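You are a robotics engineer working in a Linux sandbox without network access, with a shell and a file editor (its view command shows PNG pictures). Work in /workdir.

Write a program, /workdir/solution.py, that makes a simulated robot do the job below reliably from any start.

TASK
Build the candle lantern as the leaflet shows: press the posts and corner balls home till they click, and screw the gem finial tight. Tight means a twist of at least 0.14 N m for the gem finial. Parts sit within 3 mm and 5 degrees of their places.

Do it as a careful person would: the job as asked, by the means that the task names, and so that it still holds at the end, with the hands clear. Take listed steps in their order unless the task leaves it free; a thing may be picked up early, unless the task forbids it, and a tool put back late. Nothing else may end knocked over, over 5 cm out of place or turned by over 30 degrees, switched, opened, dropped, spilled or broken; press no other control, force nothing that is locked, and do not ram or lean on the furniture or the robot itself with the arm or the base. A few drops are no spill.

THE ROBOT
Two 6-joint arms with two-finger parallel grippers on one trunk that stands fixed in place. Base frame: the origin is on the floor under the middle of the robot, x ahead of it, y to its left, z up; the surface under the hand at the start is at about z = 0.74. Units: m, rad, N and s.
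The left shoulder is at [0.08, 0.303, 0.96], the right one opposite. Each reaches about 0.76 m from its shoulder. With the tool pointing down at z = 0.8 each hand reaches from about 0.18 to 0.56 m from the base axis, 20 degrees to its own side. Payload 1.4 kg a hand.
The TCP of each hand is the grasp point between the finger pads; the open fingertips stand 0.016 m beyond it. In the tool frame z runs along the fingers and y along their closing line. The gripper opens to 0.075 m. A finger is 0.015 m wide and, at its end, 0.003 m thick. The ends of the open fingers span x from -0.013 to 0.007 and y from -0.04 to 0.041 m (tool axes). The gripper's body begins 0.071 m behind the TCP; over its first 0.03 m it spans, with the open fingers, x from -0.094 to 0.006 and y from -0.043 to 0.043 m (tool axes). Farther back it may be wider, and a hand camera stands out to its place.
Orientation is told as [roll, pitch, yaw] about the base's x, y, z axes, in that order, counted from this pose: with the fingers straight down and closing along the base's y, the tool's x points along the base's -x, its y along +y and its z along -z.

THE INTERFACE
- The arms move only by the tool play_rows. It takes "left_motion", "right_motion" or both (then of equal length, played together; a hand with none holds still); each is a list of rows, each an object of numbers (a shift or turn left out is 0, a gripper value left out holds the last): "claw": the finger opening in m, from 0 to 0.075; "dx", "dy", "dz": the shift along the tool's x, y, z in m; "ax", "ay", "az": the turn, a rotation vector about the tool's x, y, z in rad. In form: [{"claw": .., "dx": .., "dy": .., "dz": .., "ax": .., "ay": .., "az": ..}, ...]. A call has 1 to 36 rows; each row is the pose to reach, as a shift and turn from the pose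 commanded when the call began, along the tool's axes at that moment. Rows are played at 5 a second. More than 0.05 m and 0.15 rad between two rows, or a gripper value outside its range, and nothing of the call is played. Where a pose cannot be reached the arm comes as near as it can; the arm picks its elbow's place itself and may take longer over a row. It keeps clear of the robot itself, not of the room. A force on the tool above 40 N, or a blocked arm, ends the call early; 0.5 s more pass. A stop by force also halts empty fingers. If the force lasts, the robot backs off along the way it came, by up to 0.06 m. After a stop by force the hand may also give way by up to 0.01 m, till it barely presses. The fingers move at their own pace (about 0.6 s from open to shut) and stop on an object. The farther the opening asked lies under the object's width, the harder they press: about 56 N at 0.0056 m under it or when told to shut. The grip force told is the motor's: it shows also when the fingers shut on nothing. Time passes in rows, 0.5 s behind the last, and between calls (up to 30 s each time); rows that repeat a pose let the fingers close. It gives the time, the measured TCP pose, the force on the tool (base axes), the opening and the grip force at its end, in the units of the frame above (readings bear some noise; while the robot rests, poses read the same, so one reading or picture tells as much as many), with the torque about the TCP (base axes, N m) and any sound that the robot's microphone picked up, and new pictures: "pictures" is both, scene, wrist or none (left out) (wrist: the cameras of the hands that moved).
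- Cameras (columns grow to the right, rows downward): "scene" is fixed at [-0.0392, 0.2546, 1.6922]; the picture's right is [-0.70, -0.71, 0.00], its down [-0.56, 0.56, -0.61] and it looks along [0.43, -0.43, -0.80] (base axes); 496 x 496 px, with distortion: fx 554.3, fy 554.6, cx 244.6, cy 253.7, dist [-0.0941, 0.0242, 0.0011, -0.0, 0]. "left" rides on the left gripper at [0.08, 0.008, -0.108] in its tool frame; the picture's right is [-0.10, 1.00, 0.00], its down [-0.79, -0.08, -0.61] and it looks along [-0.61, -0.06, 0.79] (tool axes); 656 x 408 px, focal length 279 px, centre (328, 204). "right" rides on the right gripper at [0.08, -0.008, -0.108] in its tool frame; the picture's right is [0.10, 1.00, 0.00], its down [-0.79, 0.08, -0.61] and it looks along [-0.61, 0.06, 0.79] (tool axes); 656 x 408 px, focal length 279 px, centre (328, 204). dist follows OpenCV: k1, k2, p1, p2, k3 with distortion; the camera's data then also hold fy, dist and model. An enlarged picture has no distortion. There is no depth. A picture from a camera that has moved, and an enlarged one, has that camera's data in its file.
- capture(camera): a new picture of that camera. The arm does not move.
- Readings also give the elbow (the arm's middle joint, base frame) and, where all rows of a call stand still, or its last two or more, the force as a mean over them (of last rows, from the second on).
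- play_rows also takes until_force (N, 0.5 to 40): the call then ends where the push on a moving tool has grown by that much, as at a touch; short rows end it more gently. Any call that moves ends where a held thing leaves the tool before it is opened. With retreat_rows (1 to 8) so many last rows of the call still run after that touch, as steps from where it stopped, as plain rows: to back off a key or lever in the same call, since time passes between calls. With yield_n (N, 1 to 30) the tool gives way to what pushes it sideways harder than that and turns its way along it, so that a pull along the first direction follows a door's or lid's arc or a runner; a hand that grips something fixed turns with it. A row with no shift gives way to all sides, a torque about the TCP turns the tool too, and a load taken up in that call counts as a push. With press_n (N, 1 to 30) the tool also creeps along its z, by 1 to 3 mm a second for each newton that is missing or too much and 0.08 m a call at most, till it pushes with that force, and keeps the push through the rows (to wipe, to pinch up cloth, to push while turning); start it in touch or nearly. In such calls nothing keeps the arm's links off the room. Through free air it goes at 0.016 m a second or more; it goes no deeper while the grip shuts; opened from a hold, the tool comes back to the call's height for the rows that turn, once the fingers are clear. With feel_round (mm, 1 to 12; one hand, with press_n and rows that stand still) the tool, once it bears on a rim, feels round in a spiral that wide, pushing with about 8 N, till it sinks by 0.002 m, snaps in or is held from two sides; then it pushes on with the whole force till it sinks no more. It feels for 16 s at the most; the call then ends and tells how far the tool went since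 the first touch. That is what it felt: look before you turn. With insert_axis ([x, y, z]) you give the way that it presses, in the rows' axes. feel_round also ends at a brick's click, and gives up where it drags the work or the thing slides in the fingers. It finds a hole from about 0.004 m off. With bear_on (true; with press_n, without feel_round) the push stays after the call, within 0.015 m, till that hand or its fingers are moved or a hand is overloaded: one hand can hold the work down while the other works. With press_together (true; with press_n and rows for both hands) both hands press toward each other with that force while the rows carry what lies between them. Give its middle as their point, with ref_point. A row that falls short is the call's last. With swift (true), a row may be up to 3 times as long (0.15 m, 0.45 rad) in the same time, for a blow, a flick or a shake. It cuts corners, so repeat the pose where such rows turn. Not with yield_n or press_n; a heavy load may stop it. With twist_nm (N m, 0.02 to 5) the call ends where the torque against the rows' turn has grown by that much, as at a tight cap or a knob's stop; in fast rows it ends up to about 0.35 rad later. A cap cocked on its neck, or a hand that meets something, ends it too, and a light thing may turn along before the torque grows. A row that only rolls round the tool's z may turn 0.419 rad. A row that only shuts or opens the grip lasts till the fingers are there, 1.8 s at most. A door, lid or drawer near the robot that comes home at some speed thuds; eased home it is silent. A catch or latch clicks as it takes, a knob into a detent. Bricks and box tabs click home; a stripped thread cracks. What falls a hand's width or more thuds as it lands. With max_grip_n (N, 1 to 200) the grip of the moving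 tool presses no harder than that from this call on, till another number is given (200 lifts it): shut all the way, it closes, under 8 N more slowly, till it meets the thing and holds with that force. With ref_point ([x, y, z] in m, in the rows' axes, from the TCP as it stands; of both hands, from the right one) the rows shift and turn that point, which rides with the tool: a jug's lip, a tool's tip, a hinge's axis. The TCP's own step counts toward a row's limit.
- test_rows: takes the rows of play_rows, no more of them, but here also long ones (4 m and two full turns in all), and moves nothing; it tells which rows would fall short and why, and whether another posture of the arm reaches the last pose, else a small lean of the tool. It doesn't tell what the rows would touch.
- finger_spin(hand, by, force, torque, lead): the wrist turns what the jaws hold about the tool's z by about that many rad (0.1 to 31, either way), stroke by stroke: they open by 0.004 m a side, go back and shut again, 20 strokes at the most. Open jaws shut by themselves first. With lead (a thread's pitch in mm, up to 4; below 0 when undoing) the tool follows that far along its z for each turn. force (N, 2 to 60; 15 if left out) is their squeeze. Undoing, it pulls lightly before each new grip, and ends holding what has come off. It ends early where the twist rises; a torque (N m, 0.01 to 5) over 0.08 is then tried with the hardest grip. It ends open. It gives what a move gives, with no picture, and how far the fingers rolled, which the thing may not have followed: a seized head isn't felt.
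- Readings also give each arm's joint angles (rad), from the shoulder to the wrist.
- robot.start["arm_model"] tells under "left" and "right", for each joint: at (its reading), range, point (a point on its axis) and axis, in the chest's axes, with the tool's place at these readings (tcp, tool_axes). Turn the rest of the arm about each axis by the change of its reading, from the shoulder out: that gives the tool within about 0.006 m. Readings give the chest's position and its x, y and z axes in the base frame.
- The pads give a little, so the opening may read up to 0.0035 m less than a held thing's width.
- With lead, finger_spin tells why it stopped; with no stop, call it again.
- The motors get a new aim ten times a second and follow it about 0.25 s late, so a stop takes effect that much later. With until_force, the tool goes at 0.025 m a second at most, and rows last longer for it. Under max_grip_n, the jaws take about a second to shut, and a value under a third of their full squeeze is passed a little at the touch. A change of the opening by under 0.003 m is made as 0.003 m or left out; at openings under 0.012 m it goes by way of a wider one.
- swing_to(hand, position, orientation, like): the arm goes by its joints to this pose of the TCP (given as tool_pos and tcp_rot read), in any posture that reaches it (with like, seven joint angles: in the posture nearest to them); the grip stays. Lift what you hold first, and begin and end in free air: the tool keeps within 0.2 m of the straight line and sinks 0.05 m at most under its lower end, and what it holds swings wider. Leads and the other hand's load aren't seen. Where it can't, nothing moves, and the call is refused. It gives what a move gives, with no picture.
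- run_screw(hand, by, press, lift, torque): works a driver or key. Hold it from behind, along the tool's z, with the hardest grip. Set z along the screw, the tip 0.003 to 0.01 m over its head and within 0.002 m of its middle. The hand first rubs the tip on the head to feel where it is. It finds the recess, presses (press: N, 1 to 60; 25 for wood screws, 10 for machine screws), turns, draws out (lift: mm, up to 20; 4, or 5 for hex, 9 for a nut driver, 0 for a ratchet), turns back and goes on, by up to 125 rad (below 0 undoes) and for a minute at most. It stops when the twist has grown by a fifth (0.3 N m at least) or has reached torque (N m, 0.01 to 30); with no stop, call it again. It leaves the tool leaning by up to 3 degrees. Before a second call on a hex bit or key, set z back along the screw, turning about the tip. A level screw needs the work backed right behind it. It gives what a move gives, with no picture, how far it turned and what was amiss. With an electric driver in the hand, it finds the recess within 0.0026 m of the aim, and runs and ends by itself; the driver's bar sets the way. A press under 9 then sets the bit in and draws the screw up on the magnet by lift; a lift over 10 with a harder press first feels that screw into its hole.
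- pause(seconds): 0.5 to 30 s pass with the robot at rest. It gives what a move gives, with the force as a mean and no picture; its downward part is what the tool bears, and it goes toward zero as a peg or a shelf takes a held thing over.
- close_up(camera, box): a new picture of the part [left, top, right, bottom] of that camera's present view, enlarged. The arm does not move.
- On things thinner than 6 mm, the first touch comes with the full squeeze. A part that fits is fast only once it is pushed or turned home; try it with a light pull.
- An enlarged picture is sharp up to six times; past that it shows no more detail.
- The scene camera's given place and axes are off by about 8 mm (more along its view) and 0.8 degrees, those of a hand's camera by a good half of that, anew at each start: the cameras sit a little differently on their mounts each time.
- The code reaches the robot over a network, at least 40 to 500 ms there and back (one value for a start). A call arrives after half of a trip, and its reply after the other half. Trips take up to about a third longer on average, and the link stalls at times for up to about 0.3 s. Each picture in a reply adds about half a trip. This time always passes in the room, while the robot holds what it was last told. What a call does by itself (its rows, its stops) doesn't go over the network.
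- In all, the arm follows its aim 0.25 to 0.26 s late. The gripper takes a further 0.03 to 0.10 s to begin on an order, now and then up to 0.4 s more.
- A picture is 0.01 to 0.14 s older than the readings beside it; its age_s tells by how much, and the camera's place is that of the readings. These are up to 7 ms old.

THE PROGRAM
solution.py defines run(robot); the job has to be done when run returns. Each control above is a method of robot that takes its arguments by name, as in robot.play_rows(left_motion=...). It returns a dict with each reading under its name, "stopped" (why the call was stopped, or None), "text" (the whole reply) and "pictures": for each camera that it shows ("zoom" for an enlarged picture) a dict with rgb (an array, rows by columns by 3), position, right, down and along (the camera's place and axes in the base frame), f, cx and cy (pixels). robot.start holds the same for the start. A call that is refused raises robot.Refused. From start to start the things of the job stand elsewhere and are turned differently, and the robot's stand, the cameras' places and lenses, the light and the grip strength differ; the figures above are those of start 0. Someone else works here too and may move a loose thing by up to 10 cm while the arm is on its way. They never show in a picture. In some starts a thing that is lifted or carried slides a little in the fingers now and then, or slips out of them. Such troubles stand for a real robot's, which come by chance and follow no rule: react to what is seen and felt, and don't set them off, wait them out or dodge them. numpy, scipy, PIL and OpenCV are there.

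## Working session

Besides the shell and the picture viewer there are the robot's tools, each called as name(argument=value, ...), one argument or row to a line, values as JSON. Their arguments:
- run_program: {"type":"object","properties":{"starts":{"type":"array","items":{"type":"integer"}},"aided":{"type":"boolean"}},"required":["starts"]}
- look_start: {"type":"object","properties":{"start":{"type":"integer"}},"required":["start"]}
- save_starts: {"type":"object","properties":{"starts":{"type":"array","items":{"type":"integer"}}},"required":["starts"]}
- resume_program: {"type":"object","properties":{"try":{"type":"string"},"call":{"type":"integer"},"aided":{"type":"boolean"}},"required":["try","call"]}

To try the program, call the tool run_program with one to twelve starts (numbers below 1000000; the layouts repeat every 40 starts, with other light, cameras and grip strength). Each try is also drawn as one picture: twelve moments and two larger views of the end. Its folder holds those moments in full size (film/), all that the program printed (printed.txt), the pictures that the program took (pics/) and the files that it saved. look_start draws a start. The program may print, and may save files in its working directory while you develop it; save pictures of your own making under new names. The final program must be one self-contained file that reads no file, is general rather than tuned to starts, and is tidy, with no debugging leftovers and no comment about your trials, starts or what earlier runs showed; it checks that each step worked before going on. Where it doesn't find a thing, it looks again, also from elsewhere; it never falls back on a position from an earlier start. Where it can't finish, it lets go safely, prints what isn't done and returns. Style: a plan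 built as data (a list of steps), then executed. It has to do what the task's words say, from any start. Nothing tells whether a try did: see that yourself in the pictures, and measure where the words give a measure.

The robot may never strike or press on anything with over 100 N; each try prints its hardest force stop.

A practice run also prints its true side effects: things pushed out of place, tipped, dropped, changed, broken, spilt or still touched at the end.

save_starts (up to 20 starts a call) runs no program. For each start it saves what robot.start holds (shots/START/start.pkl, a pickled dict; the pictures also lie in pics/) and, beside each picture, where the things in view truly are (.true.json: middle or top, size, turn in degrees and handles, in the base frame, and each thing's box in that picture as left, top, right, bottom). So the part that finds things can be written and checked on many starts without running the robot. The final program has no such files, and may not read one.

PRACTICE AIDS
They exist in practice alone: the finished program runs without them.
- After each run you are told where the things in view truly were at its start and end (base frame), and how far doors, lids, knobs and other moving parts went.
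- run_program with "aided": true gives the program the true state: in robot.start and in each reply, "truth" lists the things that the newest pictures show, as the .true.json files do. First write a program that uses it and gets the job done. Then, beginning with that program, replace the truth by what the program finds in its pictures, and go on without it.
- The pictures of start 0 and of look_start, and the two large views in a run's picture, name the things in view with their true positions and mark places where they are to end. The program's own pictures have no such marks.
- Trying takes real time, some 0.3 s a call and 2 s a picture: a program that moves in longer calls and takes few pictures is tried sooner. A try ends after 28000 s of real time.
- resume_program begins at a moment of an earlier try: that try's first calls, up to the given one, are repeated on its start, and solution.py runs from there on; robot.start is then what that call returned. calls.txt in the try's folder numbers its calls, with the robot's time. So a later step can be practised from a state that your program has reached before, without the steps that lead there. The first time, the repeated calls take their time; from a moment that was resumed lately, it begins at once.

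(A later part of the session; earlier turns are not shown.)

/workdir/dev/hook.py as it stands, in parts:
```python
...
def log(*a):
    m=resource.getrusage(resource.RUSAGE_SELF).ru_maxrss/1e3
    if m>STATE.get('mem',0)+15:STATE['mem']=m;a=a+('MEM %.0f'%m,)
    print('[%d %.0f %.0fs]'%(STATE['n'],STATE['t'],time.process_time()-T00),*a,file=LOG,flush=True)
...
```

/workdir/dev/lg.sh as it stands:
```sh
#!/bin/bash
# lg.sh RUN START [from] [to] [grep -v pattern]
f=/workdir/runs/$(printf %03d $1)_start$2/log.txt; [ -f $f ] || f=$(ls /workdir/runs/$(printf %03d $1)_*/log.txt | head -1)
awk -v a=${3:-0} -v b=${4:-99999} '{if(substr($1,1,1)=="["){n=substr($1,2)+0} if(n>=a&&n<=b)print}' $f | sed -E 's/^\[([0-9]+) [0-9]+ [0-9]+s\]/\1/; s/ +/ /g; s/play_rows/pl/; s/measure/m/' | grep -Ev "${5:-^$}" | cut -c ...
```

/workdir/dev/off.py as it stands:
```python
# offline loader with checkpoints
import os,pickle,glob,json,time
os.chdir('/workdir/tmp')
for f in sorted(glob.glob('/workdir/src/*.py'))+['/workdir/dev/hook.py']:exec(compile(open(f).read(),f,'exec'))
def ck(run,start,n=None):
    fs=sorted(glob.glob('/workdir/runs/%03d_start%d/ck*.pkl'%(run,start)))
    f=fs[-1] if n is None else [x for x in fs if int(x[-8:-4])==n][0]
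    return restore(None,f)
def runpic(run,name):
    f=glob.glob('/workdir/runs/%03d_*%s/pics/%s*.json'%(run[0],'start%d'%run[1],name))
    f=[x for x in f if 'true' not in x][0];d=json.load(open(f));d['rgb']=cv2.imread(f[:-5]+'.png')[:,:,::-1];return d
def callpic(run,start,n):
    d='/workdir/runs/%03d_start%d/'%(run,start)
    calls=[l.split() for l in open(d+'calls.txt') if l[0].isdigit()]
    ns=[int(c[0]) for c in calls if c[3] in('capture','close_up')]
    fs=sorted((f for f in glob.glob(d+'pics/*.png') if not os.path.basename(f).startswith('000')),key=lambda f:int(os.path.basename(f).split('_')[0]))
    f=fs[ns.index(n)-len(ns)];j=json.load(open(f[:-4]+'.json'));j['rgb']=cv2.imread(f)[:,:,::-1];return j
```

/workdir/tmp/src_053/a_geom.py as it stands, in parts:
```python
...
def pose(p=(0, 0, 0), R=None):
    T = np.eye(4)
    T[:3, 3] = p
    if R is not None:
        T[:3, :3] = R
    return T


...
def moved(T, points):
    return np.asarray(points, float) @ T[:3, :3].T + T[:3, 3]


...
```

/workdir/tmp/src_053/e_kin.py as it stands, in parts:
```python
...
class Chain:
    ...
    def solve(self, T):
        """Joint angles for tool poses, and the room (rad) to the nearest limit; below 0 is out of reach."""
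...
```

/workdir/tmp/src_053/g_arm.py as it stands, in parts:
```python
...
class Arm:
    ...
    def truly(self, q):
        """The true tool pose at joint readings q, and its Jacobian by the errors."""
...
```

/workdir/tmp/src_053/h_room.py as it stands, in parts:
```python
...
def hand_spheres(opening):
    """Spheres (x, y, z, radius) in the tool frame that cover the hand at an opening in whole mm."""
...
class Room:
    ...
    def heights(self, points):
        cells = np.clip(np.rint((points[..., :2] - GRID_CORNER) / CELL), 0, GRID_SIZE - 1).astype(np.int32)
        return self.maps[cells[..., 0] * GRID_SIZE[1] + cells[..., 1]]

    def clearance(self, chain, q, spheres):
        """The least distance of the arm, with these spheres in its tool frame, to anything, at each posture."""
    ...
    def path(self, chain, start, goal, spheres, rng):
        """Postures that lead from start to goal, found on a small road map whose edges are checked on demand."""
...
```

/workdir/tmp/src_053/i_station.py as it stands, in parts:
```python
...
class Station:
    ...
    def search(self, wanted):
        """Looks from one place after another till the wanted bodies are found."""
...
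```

View /workdir/runs/055_start30/film.png

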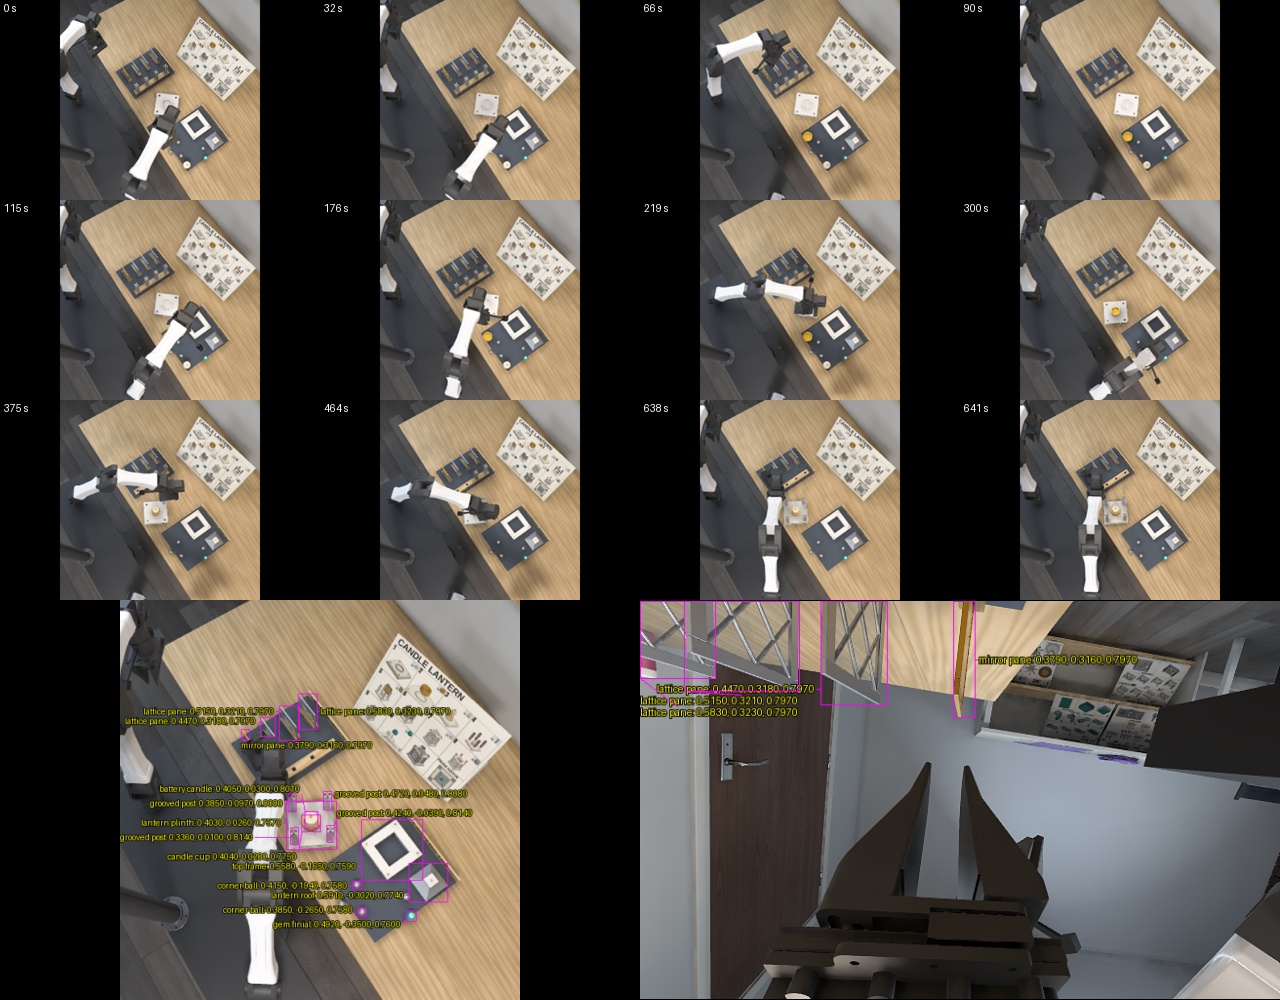

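```bash
cd /workdir && W=120 dev/lg.sh 54 38 0 225 'pl |FRONT|None|ball|cup|candle|finial' | cut -c1-110 | head -120
```

```text
1 pause r 0 {'seconds': 0.5} F[-0. 0. 0.] T[0.03 0. 0.05] w75.0 MEM 98
3 m r right True sup 0.79 seen 1.00 surp 3 moved [ 2.1 0. 3.6 0.1 0.1 -0.5] z2.6 MEM 210
5 m l left True sup 0.82 seen 1.00 surp 4 moved [ 4.8 3.2 4.5 0.3 -0.1 0.4] z2.6
5 CHECKPOINT arms calibrated
14 examine plinth sup 0.55 seen 0.93 col 0.77 [0.44 0.09 0.73] tilt 2/0 MEM 272
14 examine rack sup 0.00 seen 0.00 col 0.64 [ 0.71 -0.12 0.8 ] tilt 0/0 MEM 297
14 examine rack sup 0.10 seen 0.19 col 0.42 [0.57 0.05 0.81] tilt 0/0
14 examine rack sup 0.16 seen 0.07 col 0.75 [ 0.57 -0.27 0.8 ] tilt 0/0
14 examine rack sup 0.03 seen 0.46 col 0.78 [ 0.41 -0.07 0.81] tilt 0/0
17 m r plinth False sup 0.50 seen 0.62 surp -1 moved [-0. 0. 0. 0. -0. -0.] z1.0
17 examine rack sup 0.10 seen 0.57 col 0.92 [0.42 0.01 0.8 ] tilt 1/0
21 m l plinth False sup 0.43 seen 0.60 surp -1 moved [-0. -0. 0. 0. -0. -0.] z1.0
21 examine rack sup 0.61 seen 0.68 col 0.72 [0.38 0.48 0.79] tilt 2/0
22 examine frame sup 0.57 seen 0.91 col 1.00 [0.41 0.24 0.76] tilt 0/0
23 examine frame sup 0.15 seen 0.60 col 0.50 [0.49 0.62 0.76] tilt 13/0 MEM 381
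24 examine frame sup 0.21 seen 0.68 col 0.67 [0.44 0.19 0.75] tilt 6/0
25 examine roof sup 0.17 seen 0.51 col 0.80 [0.5 0.58 0.77] tilt 14/0 MEM 408
26 examine roof sup 0.12 seen 0.48 col 0.80 [0.47 0.51 0.78] tilt 5/0 MEM 430
27 examine roof sup 0.17 seen 0.71 col 0.63 [0.4 0.55 0.77] tilt 9/0
37 m l plinth False sup 0.50 seen 0.93 surp -1 moved [ 0. 0. -0. -0. -0. -0.] z1.0
37 m l rack True sup 0.46 seen 0.78 surp 1 moved [ 0. 2.2 1.9 -0.1 -0.1 0.1] z1.0 MEM 445
38 examine frame sup 0.47 seen 0.84 col 1.00 [0.4 0.25 0.76] tilt 0/0
39 examine frame sup 0.22 seen 0.81 col 0.73 [0.41 0.22 0.76] tilt 19/0
40 examine roof sup 0.68 seen 0.94 col 0.87 [ 0.56 -0.21 0.77] tilt 0/0
49 examine tray sup 0.75 seen 0.68 col 0.66 [ 0.39 -0.01 0.76] tilt 0/0
52 m l rack True sup 0.57 seen 0.78 surp 1 moved [-0.8 1.8 0.2 0.2 0.1 -0.1] z1.0
52 m l tray True sup 0.74 seen 0.26 surp 4 moved [ 2.3 1.4 1. -0.2 -0. 0.2] z1.0
55 m l rack True sup 0.58 seen 0.75 surp 2 moved [ 1.2 -2.7 -0.2 -0.1 0.2 -0.1] z1.0
59 m l rack True sup 0.69 seen 0.86 surp 1 moved [-1. 0.3 -0.2 0.1 0.1 -0.3] z1.0
62 m l plinth False sup 0.50 seen 0.93 surp -1 moved [ 0. -0. 0. 0. 0. -0.] z1.0
62 m l rack True sup 0.82 seen 0.38 surp 1 moved [ 0.7 1.6 0.4 0.1 -0.1 0.1] z1.0
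62 m l tray True sup 0.79 seen 0.57 surp 4 moved [ 0.1 -0.4 1.9 -0.2 -0. -0.1] z1.0
63 examine frame sup 0.54 seen 0.89 col 1.00 [0.4 0.25 0.76] tilt 1/1
70 m r plinth True sup 0.54 seen 0.57 surp 2 moved [-2.2 2.2 -3. -0.4 0.1 -0. ] z1.0
70 m r tray True sup 0.77 seen 0.73 surp 6 moved [12.6 -8.6 1.5 0.2 0. 0.5] z1.0
71 examine frame sup 0.35 seen 0.81 col 0.93 [ 0.5 -0.61 0.76] tilt 2/0
79 examine frame sup 0.32 seen 0.68 col 0.87 [ 0.55 -0.62 0.75] tilt 5/0
80 examine frame sup 0.25 seen 0.77 col 0.80 [ 0.54 -0.7 0.75] tilt 13/0
84 m l plinth True sup 0.53 seen 0.51 surp 15 moved [ 5.5 -17.4 -3.9 0.3 0.3 -0.1] z1.0
84 m l rack True sup 0.53 seen 0.44 surp 3 moved [ 2.4 0.8 2.1 0.1 -0.3 -0.1] z1.0
84 m l tray True sup 0.78 seen 0.50 surp 21 moved [-0.4 -2.6 3.8 -0.4 -0.2 0. ] z1.0
85 examine frame sup 0.51 seen 0.73 col 0.87 [0.4 0.25 0.77] tilt 1/1
92 m r tray True sup 0.78 seen 0.58 surp 20 moved [-12.2 -0.8 7.1 0.1 0.8 -0.1] z1.0
96 m l rack True sup 0.76 seen 0.35 surp 2 moved [ 2. 0. -0.3 0.2 -0.1 -0.2] z1.0
100 TROUBLE arms calibrated : cannot find the frame
104 m l plinth False sup 0.50 seen 0.59 surp -1 moved [ 0. 0. 0. -0. -0. 0.] z1.0
104 m l tray True sup 0.80 seen 0.67 surp 2 moved [ 2.8 -0.6 -1.2 0.2 -0.1 0.3] z1.0
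105 examine frame sup 0.50 seen 0.88 col 1.00 [0.4 0.24 0.76] tilt 0/0
106 examine frame sup 0.17 seen 0.85 col 0.90 [0.39 0.19 0.77] tilt 6/0
110 m r plinth False sup 0.46 seen 0.50 surp -1 moved [ 0. 0. 0. -0. -0. 0.] z1.0
110 m r tray True sup 0.72 seen 0.53 surp 8 moved [-0.8 3.1 6.3 0.6 -0.4 0.1] z1.0
111 examine frame sup 0.30 seen 0.86 col 0.83 [ 0.48 -0.61 0.75] tilt 3/0
112 examine frame sup 0.24 seen 0.87 col 0.90 [ 0.41 -0.77 0.75] tilt 16/0
113 examine frame sup 0.08 seen 0.67 col 0.63 [ 0.59 -0.59 0.75] tilt 6/0
117 examine frame sup 0.30 seen 0.86 col 0.93 [ 0.56 -0.61 0.76] tilt 2/0
121 m l plinth False sup 0.45 seen 0.88 surp -1 moved [ 0. -0. 0. -0. -0. -0.] z1.0
121 m l rack True sup 0.67 seen 0.48 surp 0 moved [ 0.6 -0.2 -0. -0. -0. -0.1] z1.0
122 examine frame sup 0.57 seen 0.90 col 1.00 [0.4 0.24 0.76] tilt 0/0
123 examine frame sup 0.22 seen 0.89 col 0.77 [0.4 0.18 0.76] tilt 6/0
127 m r plinth False sup 0.49 seen 0.83 surp -1 moved [ 0. 0. 0. -0. -0. -0.] z1.0
127 m r tray True sup 0.76 seen 0.43 surp 8 moved [-3.8 3.4 2.1 0.3 0. -0. ] z1.0
128 examine frame sup 0.59 seen 0.81 col 1.00 [0.4 0.23 0.77] tilt 0/0
129 examine frame sup 0.37 seen 0.45 col 0.67 [0.44 0.15 0.74] tilt 18/0
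130 examine frame sup 0.33 seen 0.82 col 0.73 [ 0.46 -0.6 0.76] tilt 5/0
133 m r plinth True sup 0.60 seen 0.92 surp 9 moved [-1.8 7.3 2.7 0.3 0.2 0.2] z1.0
133 m r tray True sup 0.78 seen 0.69 surp 10 moved [ 1.1 -8.8 0.9 -0.2 -0.3 -0.7] z1.0
134 examine frame sup 0.33 seen 0.88 col 0.93 [ 0.45 -0.63 0.76] tilt 2/0
138 m l plinth False sup 0.46 seen 0.89 surp -1 moved [-0. 0. 0. 0. -0. 0.] z1.0
138 m l rack True sup 0.58 seen 0.42 surp 2 moved [ 0.5 -1.5 0.2 -0.2 -0.1 -0.1] z1.0
138 m l tray True sup 0.74 seen 0.77 surp 9 moved [ 1.6 7.7 -0.2 0. -0.1 0.9] z1.0
142 m r tray True sup 0.78 seen 0.53 surp 2 moved [-0.6 -1.5 -0.1 0.1 0.2 -0.2] z1.0
143 examine frame sup 0.11 seen 0.89 col 0.93 [ 0.58 -0.63 0.75] tilt 12/0
147 m l rack True sup 0.74 seen 0.40 surp 1 moved [-0.5 0.1 0.2 0. 0.1 -0.1] z1.0
151 m r plinth False sup 0.48 seen 0.88 surp -1 moved [-0. -0. 0. -0. -0. 0.] z1.0
151 m r rack True sup 0.67 seen 0.43 surp 1 moved [ 2.1 1. 2.1 0.2 -0.1 -0.3] z1.0
151 m r tray True sup 0.81 seen 0.61 surp 2 moved [ 0.7 -1.8 0.8 0. 0.1 -0. ] z1.0
152 examine frame sup 0.65 seen 0.66 col 0.97 [0.4 0.24 0.76] tilt 0/0
155 m r plinth False sup 0.44 seen 0.88 surp -1 moved [ 0. 0. -0. -0. 0. 0.] z1.0
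155 m r rack True sup 0.81 seen 0.22 surp 0 moved [ 0.3 1. 1.3 0.1 -0. -0.1] z1.0
155 m r tray True sup 0.73 seen 0.41 surp 2 moved [-1.1 -1. 0.7 0. 0.1 -0.1] z1.0
156 m r plinth False sup 0.34 seen 0.88 surp -1 moved [ 0. -0. 0. -0. 0. 0.] z3.6
157 pause r 0 {'seconds': 0.5} F[ 0. -1. -0.] T[-0.02 -0.02 0.04] w14.2 
159 m r right True sup 0.83 seen 1.00 surp 3 moved [ 0.4 1.3 4. -0. 0.2 -0.5] z2.6
161 m l left True sup 0.87 seen 1.00 surp 4 moved [0.3 5.8 4.4 0.3 0.2 0.4] z2.6
161 TROUBLE arms calibrated : the cameras do not agree where the plinth is
165 examine plinth sup 0.52 seen 0.93 col 0.77 [0.44 0.09 0.74] tilt 1/0
166 examine plinth sup 0.15 seen 0.99 col 0.80 [0.71 0.09 0.72] tilt 3/0
167 examine plinth sup 0.16 seen 0.88 col 0.90 [0.65 0.24 0.76] tilt 6/0
168 examine plinth sup 0.16 seen 0.73 col 0.75 [0.44 0.18 0.74] tilt 3/0
168 examine rack sup 0.14 seen 0.60 col 0.75 [ 0.44 -0.09 0.79] tilt 3/0
173 examine plinth sup 0.71 seen 0.89 col 0.93 [0.39 0.25 0.74] tilt 2/0
173 examine rack sup 0.06 seen 0.58 col 0.83 [ 0.49 -0.02 0.8 ] tilt 0/0
173 examine rack sup 0.06 seen 0.64 col 0.81 [ 0.4 -0.01 0.81] tilt 0/0
180 m r plinth True sup 0.66 seen 0.93 surp 10 moved [ 3.1 -14.8 -33.4 -0.6 -0.2 -0.1] z1.0
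180 examine rack sup 0.20 seen 0.52 col 0.86 [ 0.41 -0.03 0.8 ] tilt 0/0
180 examine rack sup 0.25 seen 0.30 col 0.64 [ 0.52 -0.04 0.8 ] tilt 2/0
184 m l plinth True sup 0.65 seen 0.84 surp 1 moved [ 7.2 -2.8 4.2 -0.3 -0.5 0. ] z1.0
184 examine rack sup 0.55 seen 0.72 col 0.91 [0.39 0.48 0.81] tilt 0/0
185 examine frame sup 0.94 seen 0.87 col 0.93 [0.43 0.08 0.76] tilt 0/0
186 examine roof sup 0.68 seen 0.94 col 0.80 [ 0.56 -0.21 0.77] tilt 0/0
193 examine tray sup 0.75 seen 0.87 col 0.70 [ 0.38 -0.01 0.76] tilt 1/0
196 m l rack True sup 0.60 seen 0.76 surp 2 moved [ 0.3 -0.9 0.1 0. 0.2 0.3] z1.0
200 m r plinth True sup 0.65 seen 0.93 surp 11 moved [-4.2 -9.2 18.3 0.3 -0.9 -0.7] z1.0
200 m r rack True sup 0.64 seen 0.55 surp 2 moved [-0.9 -1.7 1.7 -0.1 0.2 -0. ] z1.0
200 m r tray True sup 0.75 seen 0.23 surp 5 moved [-1.7 -5.9 0.4 -0. -0. 0.1] z1.0
201 m r plinth True sup 0.68 seen 0.93 surp 4 moved [ 0.3 -0.3 0.5 -0.1 0. -0.1] z2.6
204 m r plinth True sup 0.68 seen 0.88 surp 1 moved [ 2.1 -1.5 -0.2 -0.2 -0.1 -0.3] z1.0
204 m r tray True sup 0.67 seen 0.46 surp 6 moved [-0.7 -1.8 2.9 -0.2 -0.1 -0.1] z1.0
205 m r plinth True sup 0.72 seen 0.88 surp 1 moved [ 0.1 0.3 -0.4 -0. 0. -0. ] z2.5
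208 m r plinth True sup 0.67 seen 0.85 surp 0 moved [-0.2 0.2 -0.8 -0. 0.1 -0. ] z1.0
208 m r tray True sup 0.77 seen 0.55 surp 3 moved [ 0.9 -0.4 1. -0.1 -0.2 0.1] z1.0
209 m r plinth True sup 0.69 seen 0.88 surp 2 moved [-0.2 0.5 -0.1 0. 0.1 -0. ] z3.3
213 m l plinth True sup 0.62 seen 0.88 surp 0 moved [ 0.7 -0.3 -0.4 -0. -0. -0. ] z1.0
213 m l rack True sup 0.66 seen 0.47 surp 1 moved [-0.4 -0.1 0.4 0. 0.1 -0.1] z1.0
213 m l tray True sup 0.67 seen 0.54 surp 6 moved [ 1.6 0.2 -1. 0.1 -0.1 0.2] z1.0
214 m l plinth True sup 0.72 seen 0.88 surp 2 moved [-0.1 -0.2 -0.2 0. -0. -0. ] z2.9
217 m l plinth True sup 0.66 seen 0.89 surp 1 moved [ 2.2 0.3 0.5 -0. -0.2 0.1] z1.0
217 m l rack True sup 0.90 seen 0.20 surp 1 moved [-0.4 0. 0.9 0.1 0. -0. ] z1.0
218 m l plinth True sup 0.73 seen 0.89 surp 2 moved [ 0.1 0. -0.5 -0. -0.1 0. ] z2.8
221 m l plinth True sup 0.65 seen 0.83 surp 0 moved [-0.5 0.7 -0.3 0.1 0.1 -0. ] z1.0
```

```bash
cd /workdir && cat > tmp/v2.py <<'E'
import glob,re,numpy as np,collections
np.set_printoptions(precision=2,suppress=True,linewidth=200)
tray=collections.defaultdict(list);fr=[];pl=[];tq=[];notray=[]
for f in sorted(glob.glob('/workdir/runs/04[4-9]_*/log.txt')+glob.glob('/workdir/runs/05*/log.txt')):
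    name=f.split('/')[-2];lay=int(name.split('start')[1])%40;L=open(f).read().split('\n')
    if not any('arms calibrated' in l for l in L):continue
    end=next((i for i,l in enumerate(L) if 'CHECKPOINT plinth within' in l),len(L))
    ex=[(m[1],float(m[2]),float(m[3]),float(m[4]),np.array(m[5].split(),float)) for l in L[:end] if (m:=re.search(r'examine (\w+) sup (\S+) seen (\S+) col (\S+) \[(.*?)\]',l))]
    for k,s,v,c,p in ex:
        if k=='tray' and s>.42:tray[lay].append((name,s,v,c,p))
    a=[e for e in ex if e[0]=='frame' and e[1]>.6];b=[e for e in ex if e[0]=='plinth' and e[1]>.52]
    if a:fr.append(a[-1][1])
    if b:pl.append(b[-1][1])
    if not any(re.search(r'measure . tray',l) for l in L):notray.append(name)
    for l in L:
        m=re.search(r'play_rows . (\d+) \[(.*?)\] (.*?)F\[(.*?)\] T\[(.*?)\]',l)
        if m and int(m[1])>=12 and 'twist' not in l and np.linalg.norm(np.array(m[2].split(),float)[:3])>60:tq.append((np.linalg.norm(np.array(m[5].split(),float)),np.linalg.norm(np.array(m[4].split(),float)),name,l.split()[0]))
print('frame',np.sort(fr));print('plinth',np.sort(pl));print('no tray',notray)
t=np.array([x[0] for x in tq]);print(len(t),np.percentile(t,[50,90,99,99.9]));print(sorted(tq)[::-1][:14])
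for lay,es in sorted(tray.items()):
    best=max(es,key=lambda e:e[1]*min(e[2],.7));ok=[e for e in es if np.linalg.norm((e[4]-best[4])[:2])<.03];bad=[e for e in es if np.linalg.norm((e[4]-best[4])[:2])>=.03]
    print(lay,'ok',' '.join('%.2f/%.2f'%(e[1],e[2]) for e in ok if e[2]<.6 or e[1]<.55),'| BAD',' '.join('%.2f/%.2f/c%.1f/%d'%(e[1],e[2],e[3],1000*np.linalg.norm((e[4]-best[4])[:2])) for e in bad if e[2]>.3))
E
python tmp/v2.py | cut -c1-420
```

```text
frame [0.86 0.9  0.91 0.91 0.91 0.91 0.91 0.91 0.91 0.92 0.92 0.92 0.92 0.92 0.92 0.92 0.92 0.92 0.92 0.92 0.92 0.92 0.92 0.92 0.92 0.92 0.92 0.93 0.93 0.93 0.93 0.93 0.93 0.93 0.93 0.93 0.93 0.93 0.93
 0.93 0.93 0.93 0.93 0.93 0.94 0.94 0.94 0.94 0.94 0.94 0.94 0.94 0.94 0.94 0.94 0.94 0.94 0.94 0.94 0.94 0.94 0.94 0.95 0.95 0.95 0.95 0.95 0.95]
plinth [0.58 0.6  0.6  0.61 0.63 0.63 0.64 0.65 0.65 0.66 0.66 0.66 0.67 0.67 0.67 0.68 0.68 0.68 0.69 0.69 0.69 0.69 0.69 0.69 0.7  0.7  0.7  0.7  0.7  0.7  0.7  0.7  0.7  0.7  0.7  0.71 0.71 0.71 0.71
 0.71 0.71 0.71 0.71 0.71 0.71 0.71 0.71 0.71 0.72 0.72 0.73 0.73 0.73 0.73 0.73 0.73 0.73 0.73 0.73 0.74 0.74 0.74 0.74 0.74 0.75 0.75 0.76 0.76]
no tray ['048_start145', '051_start168', '051_start174', '054_start30']
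4882 [0.07 0.11 0.16 0.19]
[(np.float64(0.22516660498395405), np.float64(4.69041575982343), '048_start140', '[904'), (np.float64(0.20712315177207982), np.float64(4.898979485566356), '048_start140', '[823'), (np.float64(0.2044504830026087), np.float64(3.0), '052_start176', '[956'), (np.float64(0.19672315572906002), np.float64(5.0990195135927845), '046_start127', '[1077'), (np.float64(0.19339079605813717), np.float64(2.0), '051_start173', '[622'
0 ok 0.67/0.41 0.65/0.53 | BAD 0.68/0.34/c0.5/60 0.74/0.55/c0.6/30
1 ok 0.66/0.59 0.79/0.58 0.78/0.40 0.89/0.47 | BAD 0.73/0.64/c0.4/53 0.50/0.48/c0.6/80
2 ok 0.60/0.45 0.70/0.36 0.61/0.58 0.75/0.42 | BAD 
3 ok 0.79/0.34 0.77/0.52 0.77/0.35 0.70/0.59 0.82/0.59 | BAD 
4 ok  | BAD 0.78/0.41/c0.7/31
5 ok 0.75/0.50 0.75/0.50 0.68/0.58 | BAD 
6 ok 0.82/0.49 0.73/0.58 0.78/0.52 | BAD 
7 ok 0.76/0.47 0.77/0.46 0.82/0.46 | BAD 
8 ok 0.72/0.45 0.61/0.44 | BAD 
9 ok 0.69/0.50 0.75/0.53 | BAD 
10 ok  | BAD 0.65/0.67/c0.6/40
11 ok 0.73/0.45 | BAD 
12 ok  | BAD 0.62/0.67/c0.7/31
13 ok 0.84/0.45 0.84/0.44 | BAD 0.68/0.49/c0.7/30 0.46/0.46/c0.6/160
14 ok 0.65/0.43 0.72/0.35 0.73/0.50 0.56/0.48 | BAD 0.57/0.38/c0.6/50 0.43/0.32/c0.6/170
15 ok 0.74/0.58 | BAD 
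16 ok 0.75/0.42 0.77/0.41 | BAD 
17 ok 0.67/0.57 0.71/0.50 | BAD 0.76/0.36/c0.8/31 0.64/0.49/c0.8/49 0.83/0.46/c0.8/31
18 ok 0.80/0.55 | BAD 
19 ok 0.65/0.46 0.80/0.50 0.75/0.50 | BAD 
20 ok 0.76/0.45 0.79/0.42 | BAD 
21 ok 0.84/0.47 | BAD 
22 ok 0.67/0.54 0.71/0.50 | BAD 
23 ok 0.73/0.50 0.75/0.48 | BAD 
24 ok 0.70/0.46 | BAD 0.68/0.81/c0.6/36
25 ok 0.70/0.42 0.83/0.20 0.63/0.29 0.54/0.33 0.74/0.34 0.60/0.16 | BAD 
26 ok 0.82/0.41 0.84/0.42 | BAD 
27 ok 0.71/0.46 0.78/0.50 | BAD 0.49/0.58/c0.5/53 0.45/0.42/c0.9/150
28 ok 0.66/0.42 0.73/0.55 0.54/0.40 0.84/0.46 | BAD 
29 ok  | BAD 
30 ok 0.62/0.46 0.65/0.47 0.60/0.56 | BAD 
38 ok  | BAD 
```

```bash
cd /workdir && cat > tmp/v3.py <<'E'
exec(open('/workdir/dev/off.py').read())
import sys
out=[]
for d in sorted(glob.glob('/workdir/runs/05[0-2]_*'))[int(sys.argv[1])::2]:
    run,start=int(d.split('/')[-1][:3]),int(d.split('start')[1])
    calls=[l.split() for l in open(d+'/calls.txt') if l[0].isdigit()]
    ns=[int(c[0]) for c in calls if c[3] in('capture','close_up')]
    fs=sorted((f for f in glob.glob(d+'/pics/*.json') if not os.path.basename(f).startswith('000') and 'true' not in f),key=lambda f:int(os.path.basename(f).split('_')[0]))
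    js=dict(zip(ns,fs[-len(ns):]))
    cks=sorted(int(f[-8:-4]) for f in glob.glob(d+'/ck*.pkl'))
    L=open(d+'/log.txt').read().split('\n');todo=[];armed=False;last=None
    for l in L:
        m=re.match(r'\[(\d+) ',l)
        if not m:continue
        if 'FETCH' in l:armed=l.split('FETCH')[1][:60]
        k=re.search(r'measure (.) ',l)
        if k and armed and int(m[1]) in js:todo.append((int(m[1]),k[1],armed));armed=False
    for n,h,what in todo:
        c=max(c for c in cks if c<=n);S=ck(run,start,c)
        if not S.plinth.parent:continue
        arm=S.arms[h=='l'];j=json.load(open(js[n]));C=pose(j['position'],np.array([j['right'],j['down'],j['along']]).T)
        q=arm.chain.solve(C@inv(arm.camera.mount))[0];T=arm.truly(q)[0];sp=hand_spheres(30);sp=sp[sp[:,3]>0]
        room=S.room();free=room.clearance(arm.chain,arm.chain.solve(T)[0][None],sp)[0]
        p=moved(T,sp[:,:3]);hm=(np.minimum(p[:,2:]-room.heights(p),(MARGINS+.4)*CELL).max(-1)-sp[:,3])
        out.append((free/MM,hm.min()/MM,hm.argmin(),run,start,n,what))
pickle.dump(out,open('/workdir/tmp/v3_%s.pkl'%sys.argv[1],'wb'))
E
(python tmp/v3.py 0 & python tmp/v3.py 1; wait) 2>&1 | tail -5; python - <<'E'
import pickle,numpy as np
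o=sum((pickle.load(open('/workdir/tmp/v3_%d.pkl'%i,'rb')) for i in (0,1)),[])
print(len(o),np.percentile([x[0] for x in o],[0,1,5,10,50]),np.percentile([x[1] for x in o],[0,1,5,10,50]))
for x in sorted(o)[:14]:print('%.1f %.1f'%x[:2],*x[2:])
print()
for x in sorted(o,key=lambda x:x[1])[:10]:print('%.1f %.1f'%x[:2],*x[2:])
E
```

```text
554 [-2.08714405  3.72339193 21.         21.         21.        ] [ 3. 13. 21. 21. 21.]
-2.1 21.0 16 50 162 962  ball 2 right cost 16.9 tilt 19 [ -5.68  -0.97 -10.15] slant
3.0 3.0 1 52 178 853  ball 4 right cost 2.1 tilt 3 [ 0.11  0.42 11.66] slant 0
3.0 3.0 3 52 177 805  frame right cost 1.6 tilt 0 [-50.5  -2.   19. ] slant 0
3.0 3.0 3 52 180 673  frame right cost 1.2 tilt 0 [-50.5  -2.   19. ] slant 0
3.0 3.0 7 52 178 985  ball 3 right cost 2.5 tilt 1 [-1.93  0.52 11.5 ] slant 0
3.0 3.0 7 52 179 751  frame right cost 1.4 tilt 12 [ 0.33 50.5  19.18] slant 0
4.4 21.0 16 52 180 883  ball 4 right cost 15.4 tilt 22 [ -2.78   0.36 -11.33] slant
4.9 21.0 16 50 161 958  ball 3 right cost 15.5 tilt 6 [-2.78  8.18 -7.85] slant 0
5.0 21.0 16 50 147 963  ball 3 right cost 15.8 tilt 8 [-4.12  5.59 -9.38] slant 0
7.2 21.0 16 51 170 1093  finial right cost 11.1 tilt 0 [-1.41  1.41  1.  ] slant 0
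13.0 13.0 0 52 181 728  frame right cost 1.8 tilt 0 [-2.  50.5 19. ] slant 0
13.0 13.0 0 52 181 1065  ball 4 right cost 1.6 tilt 1 [-1.93 -0.52 11.5 ] slant 0
13.0 13.0 3 50 165 724  frame right cost 2.1 tilt 0 [50.5  2.  19. ] slant 0
13.0 13.0 3 51 173 824  frame right cost 1.7 tilt 0 [-50.5  -2.   19. ] slant 0

3.0 3.0 1 52 178 853  ball 4 right cost 2.1 tilt 3 [ 0.11  0.42 11.66] slant 0
3.0 3.0 7 52 178 985  ball 3 right cost 2.5 tilt 1 [-1.93  0.52 11.5 ] slant 0
3.0 3.0 3 52 180 673  frame right cost 1.2 tilt 0 [-50.5  -2.   19. ] slant 0
3.0 3.0 3 52 177 805  frame right cost 1.6 tilt 0 [-50.5  -2.   19. ] slant 0
3.0 3.0 7 52 179 751  frame right cost 1.4 tilt 12 [ 0.33 50.5  19.18] slant 0
13.0 13.0 15 51 168 1324  finial left cost 2.0 tilt 12 [ 4.04 -0.   20.37] slant 0
13.0 13.0 3 52 178 814  frame right cost 2.1 tilt 0 [-50.5  -2.   19. ] slant 0
13.0 13.0 3 50 165 724  frame right cost 2.1 tilt 0 [50.5  2.  19. ] slant 0
13.0 13.0 3 51 173 824  frame right cost 1.7 tilt 0 [-50.5  -2.   19. ] slant 0
13.0 13.0 0 52 181 728  frame right cost 1.8 tilt 0 [-2.  50.5 19. ] slant 0
```

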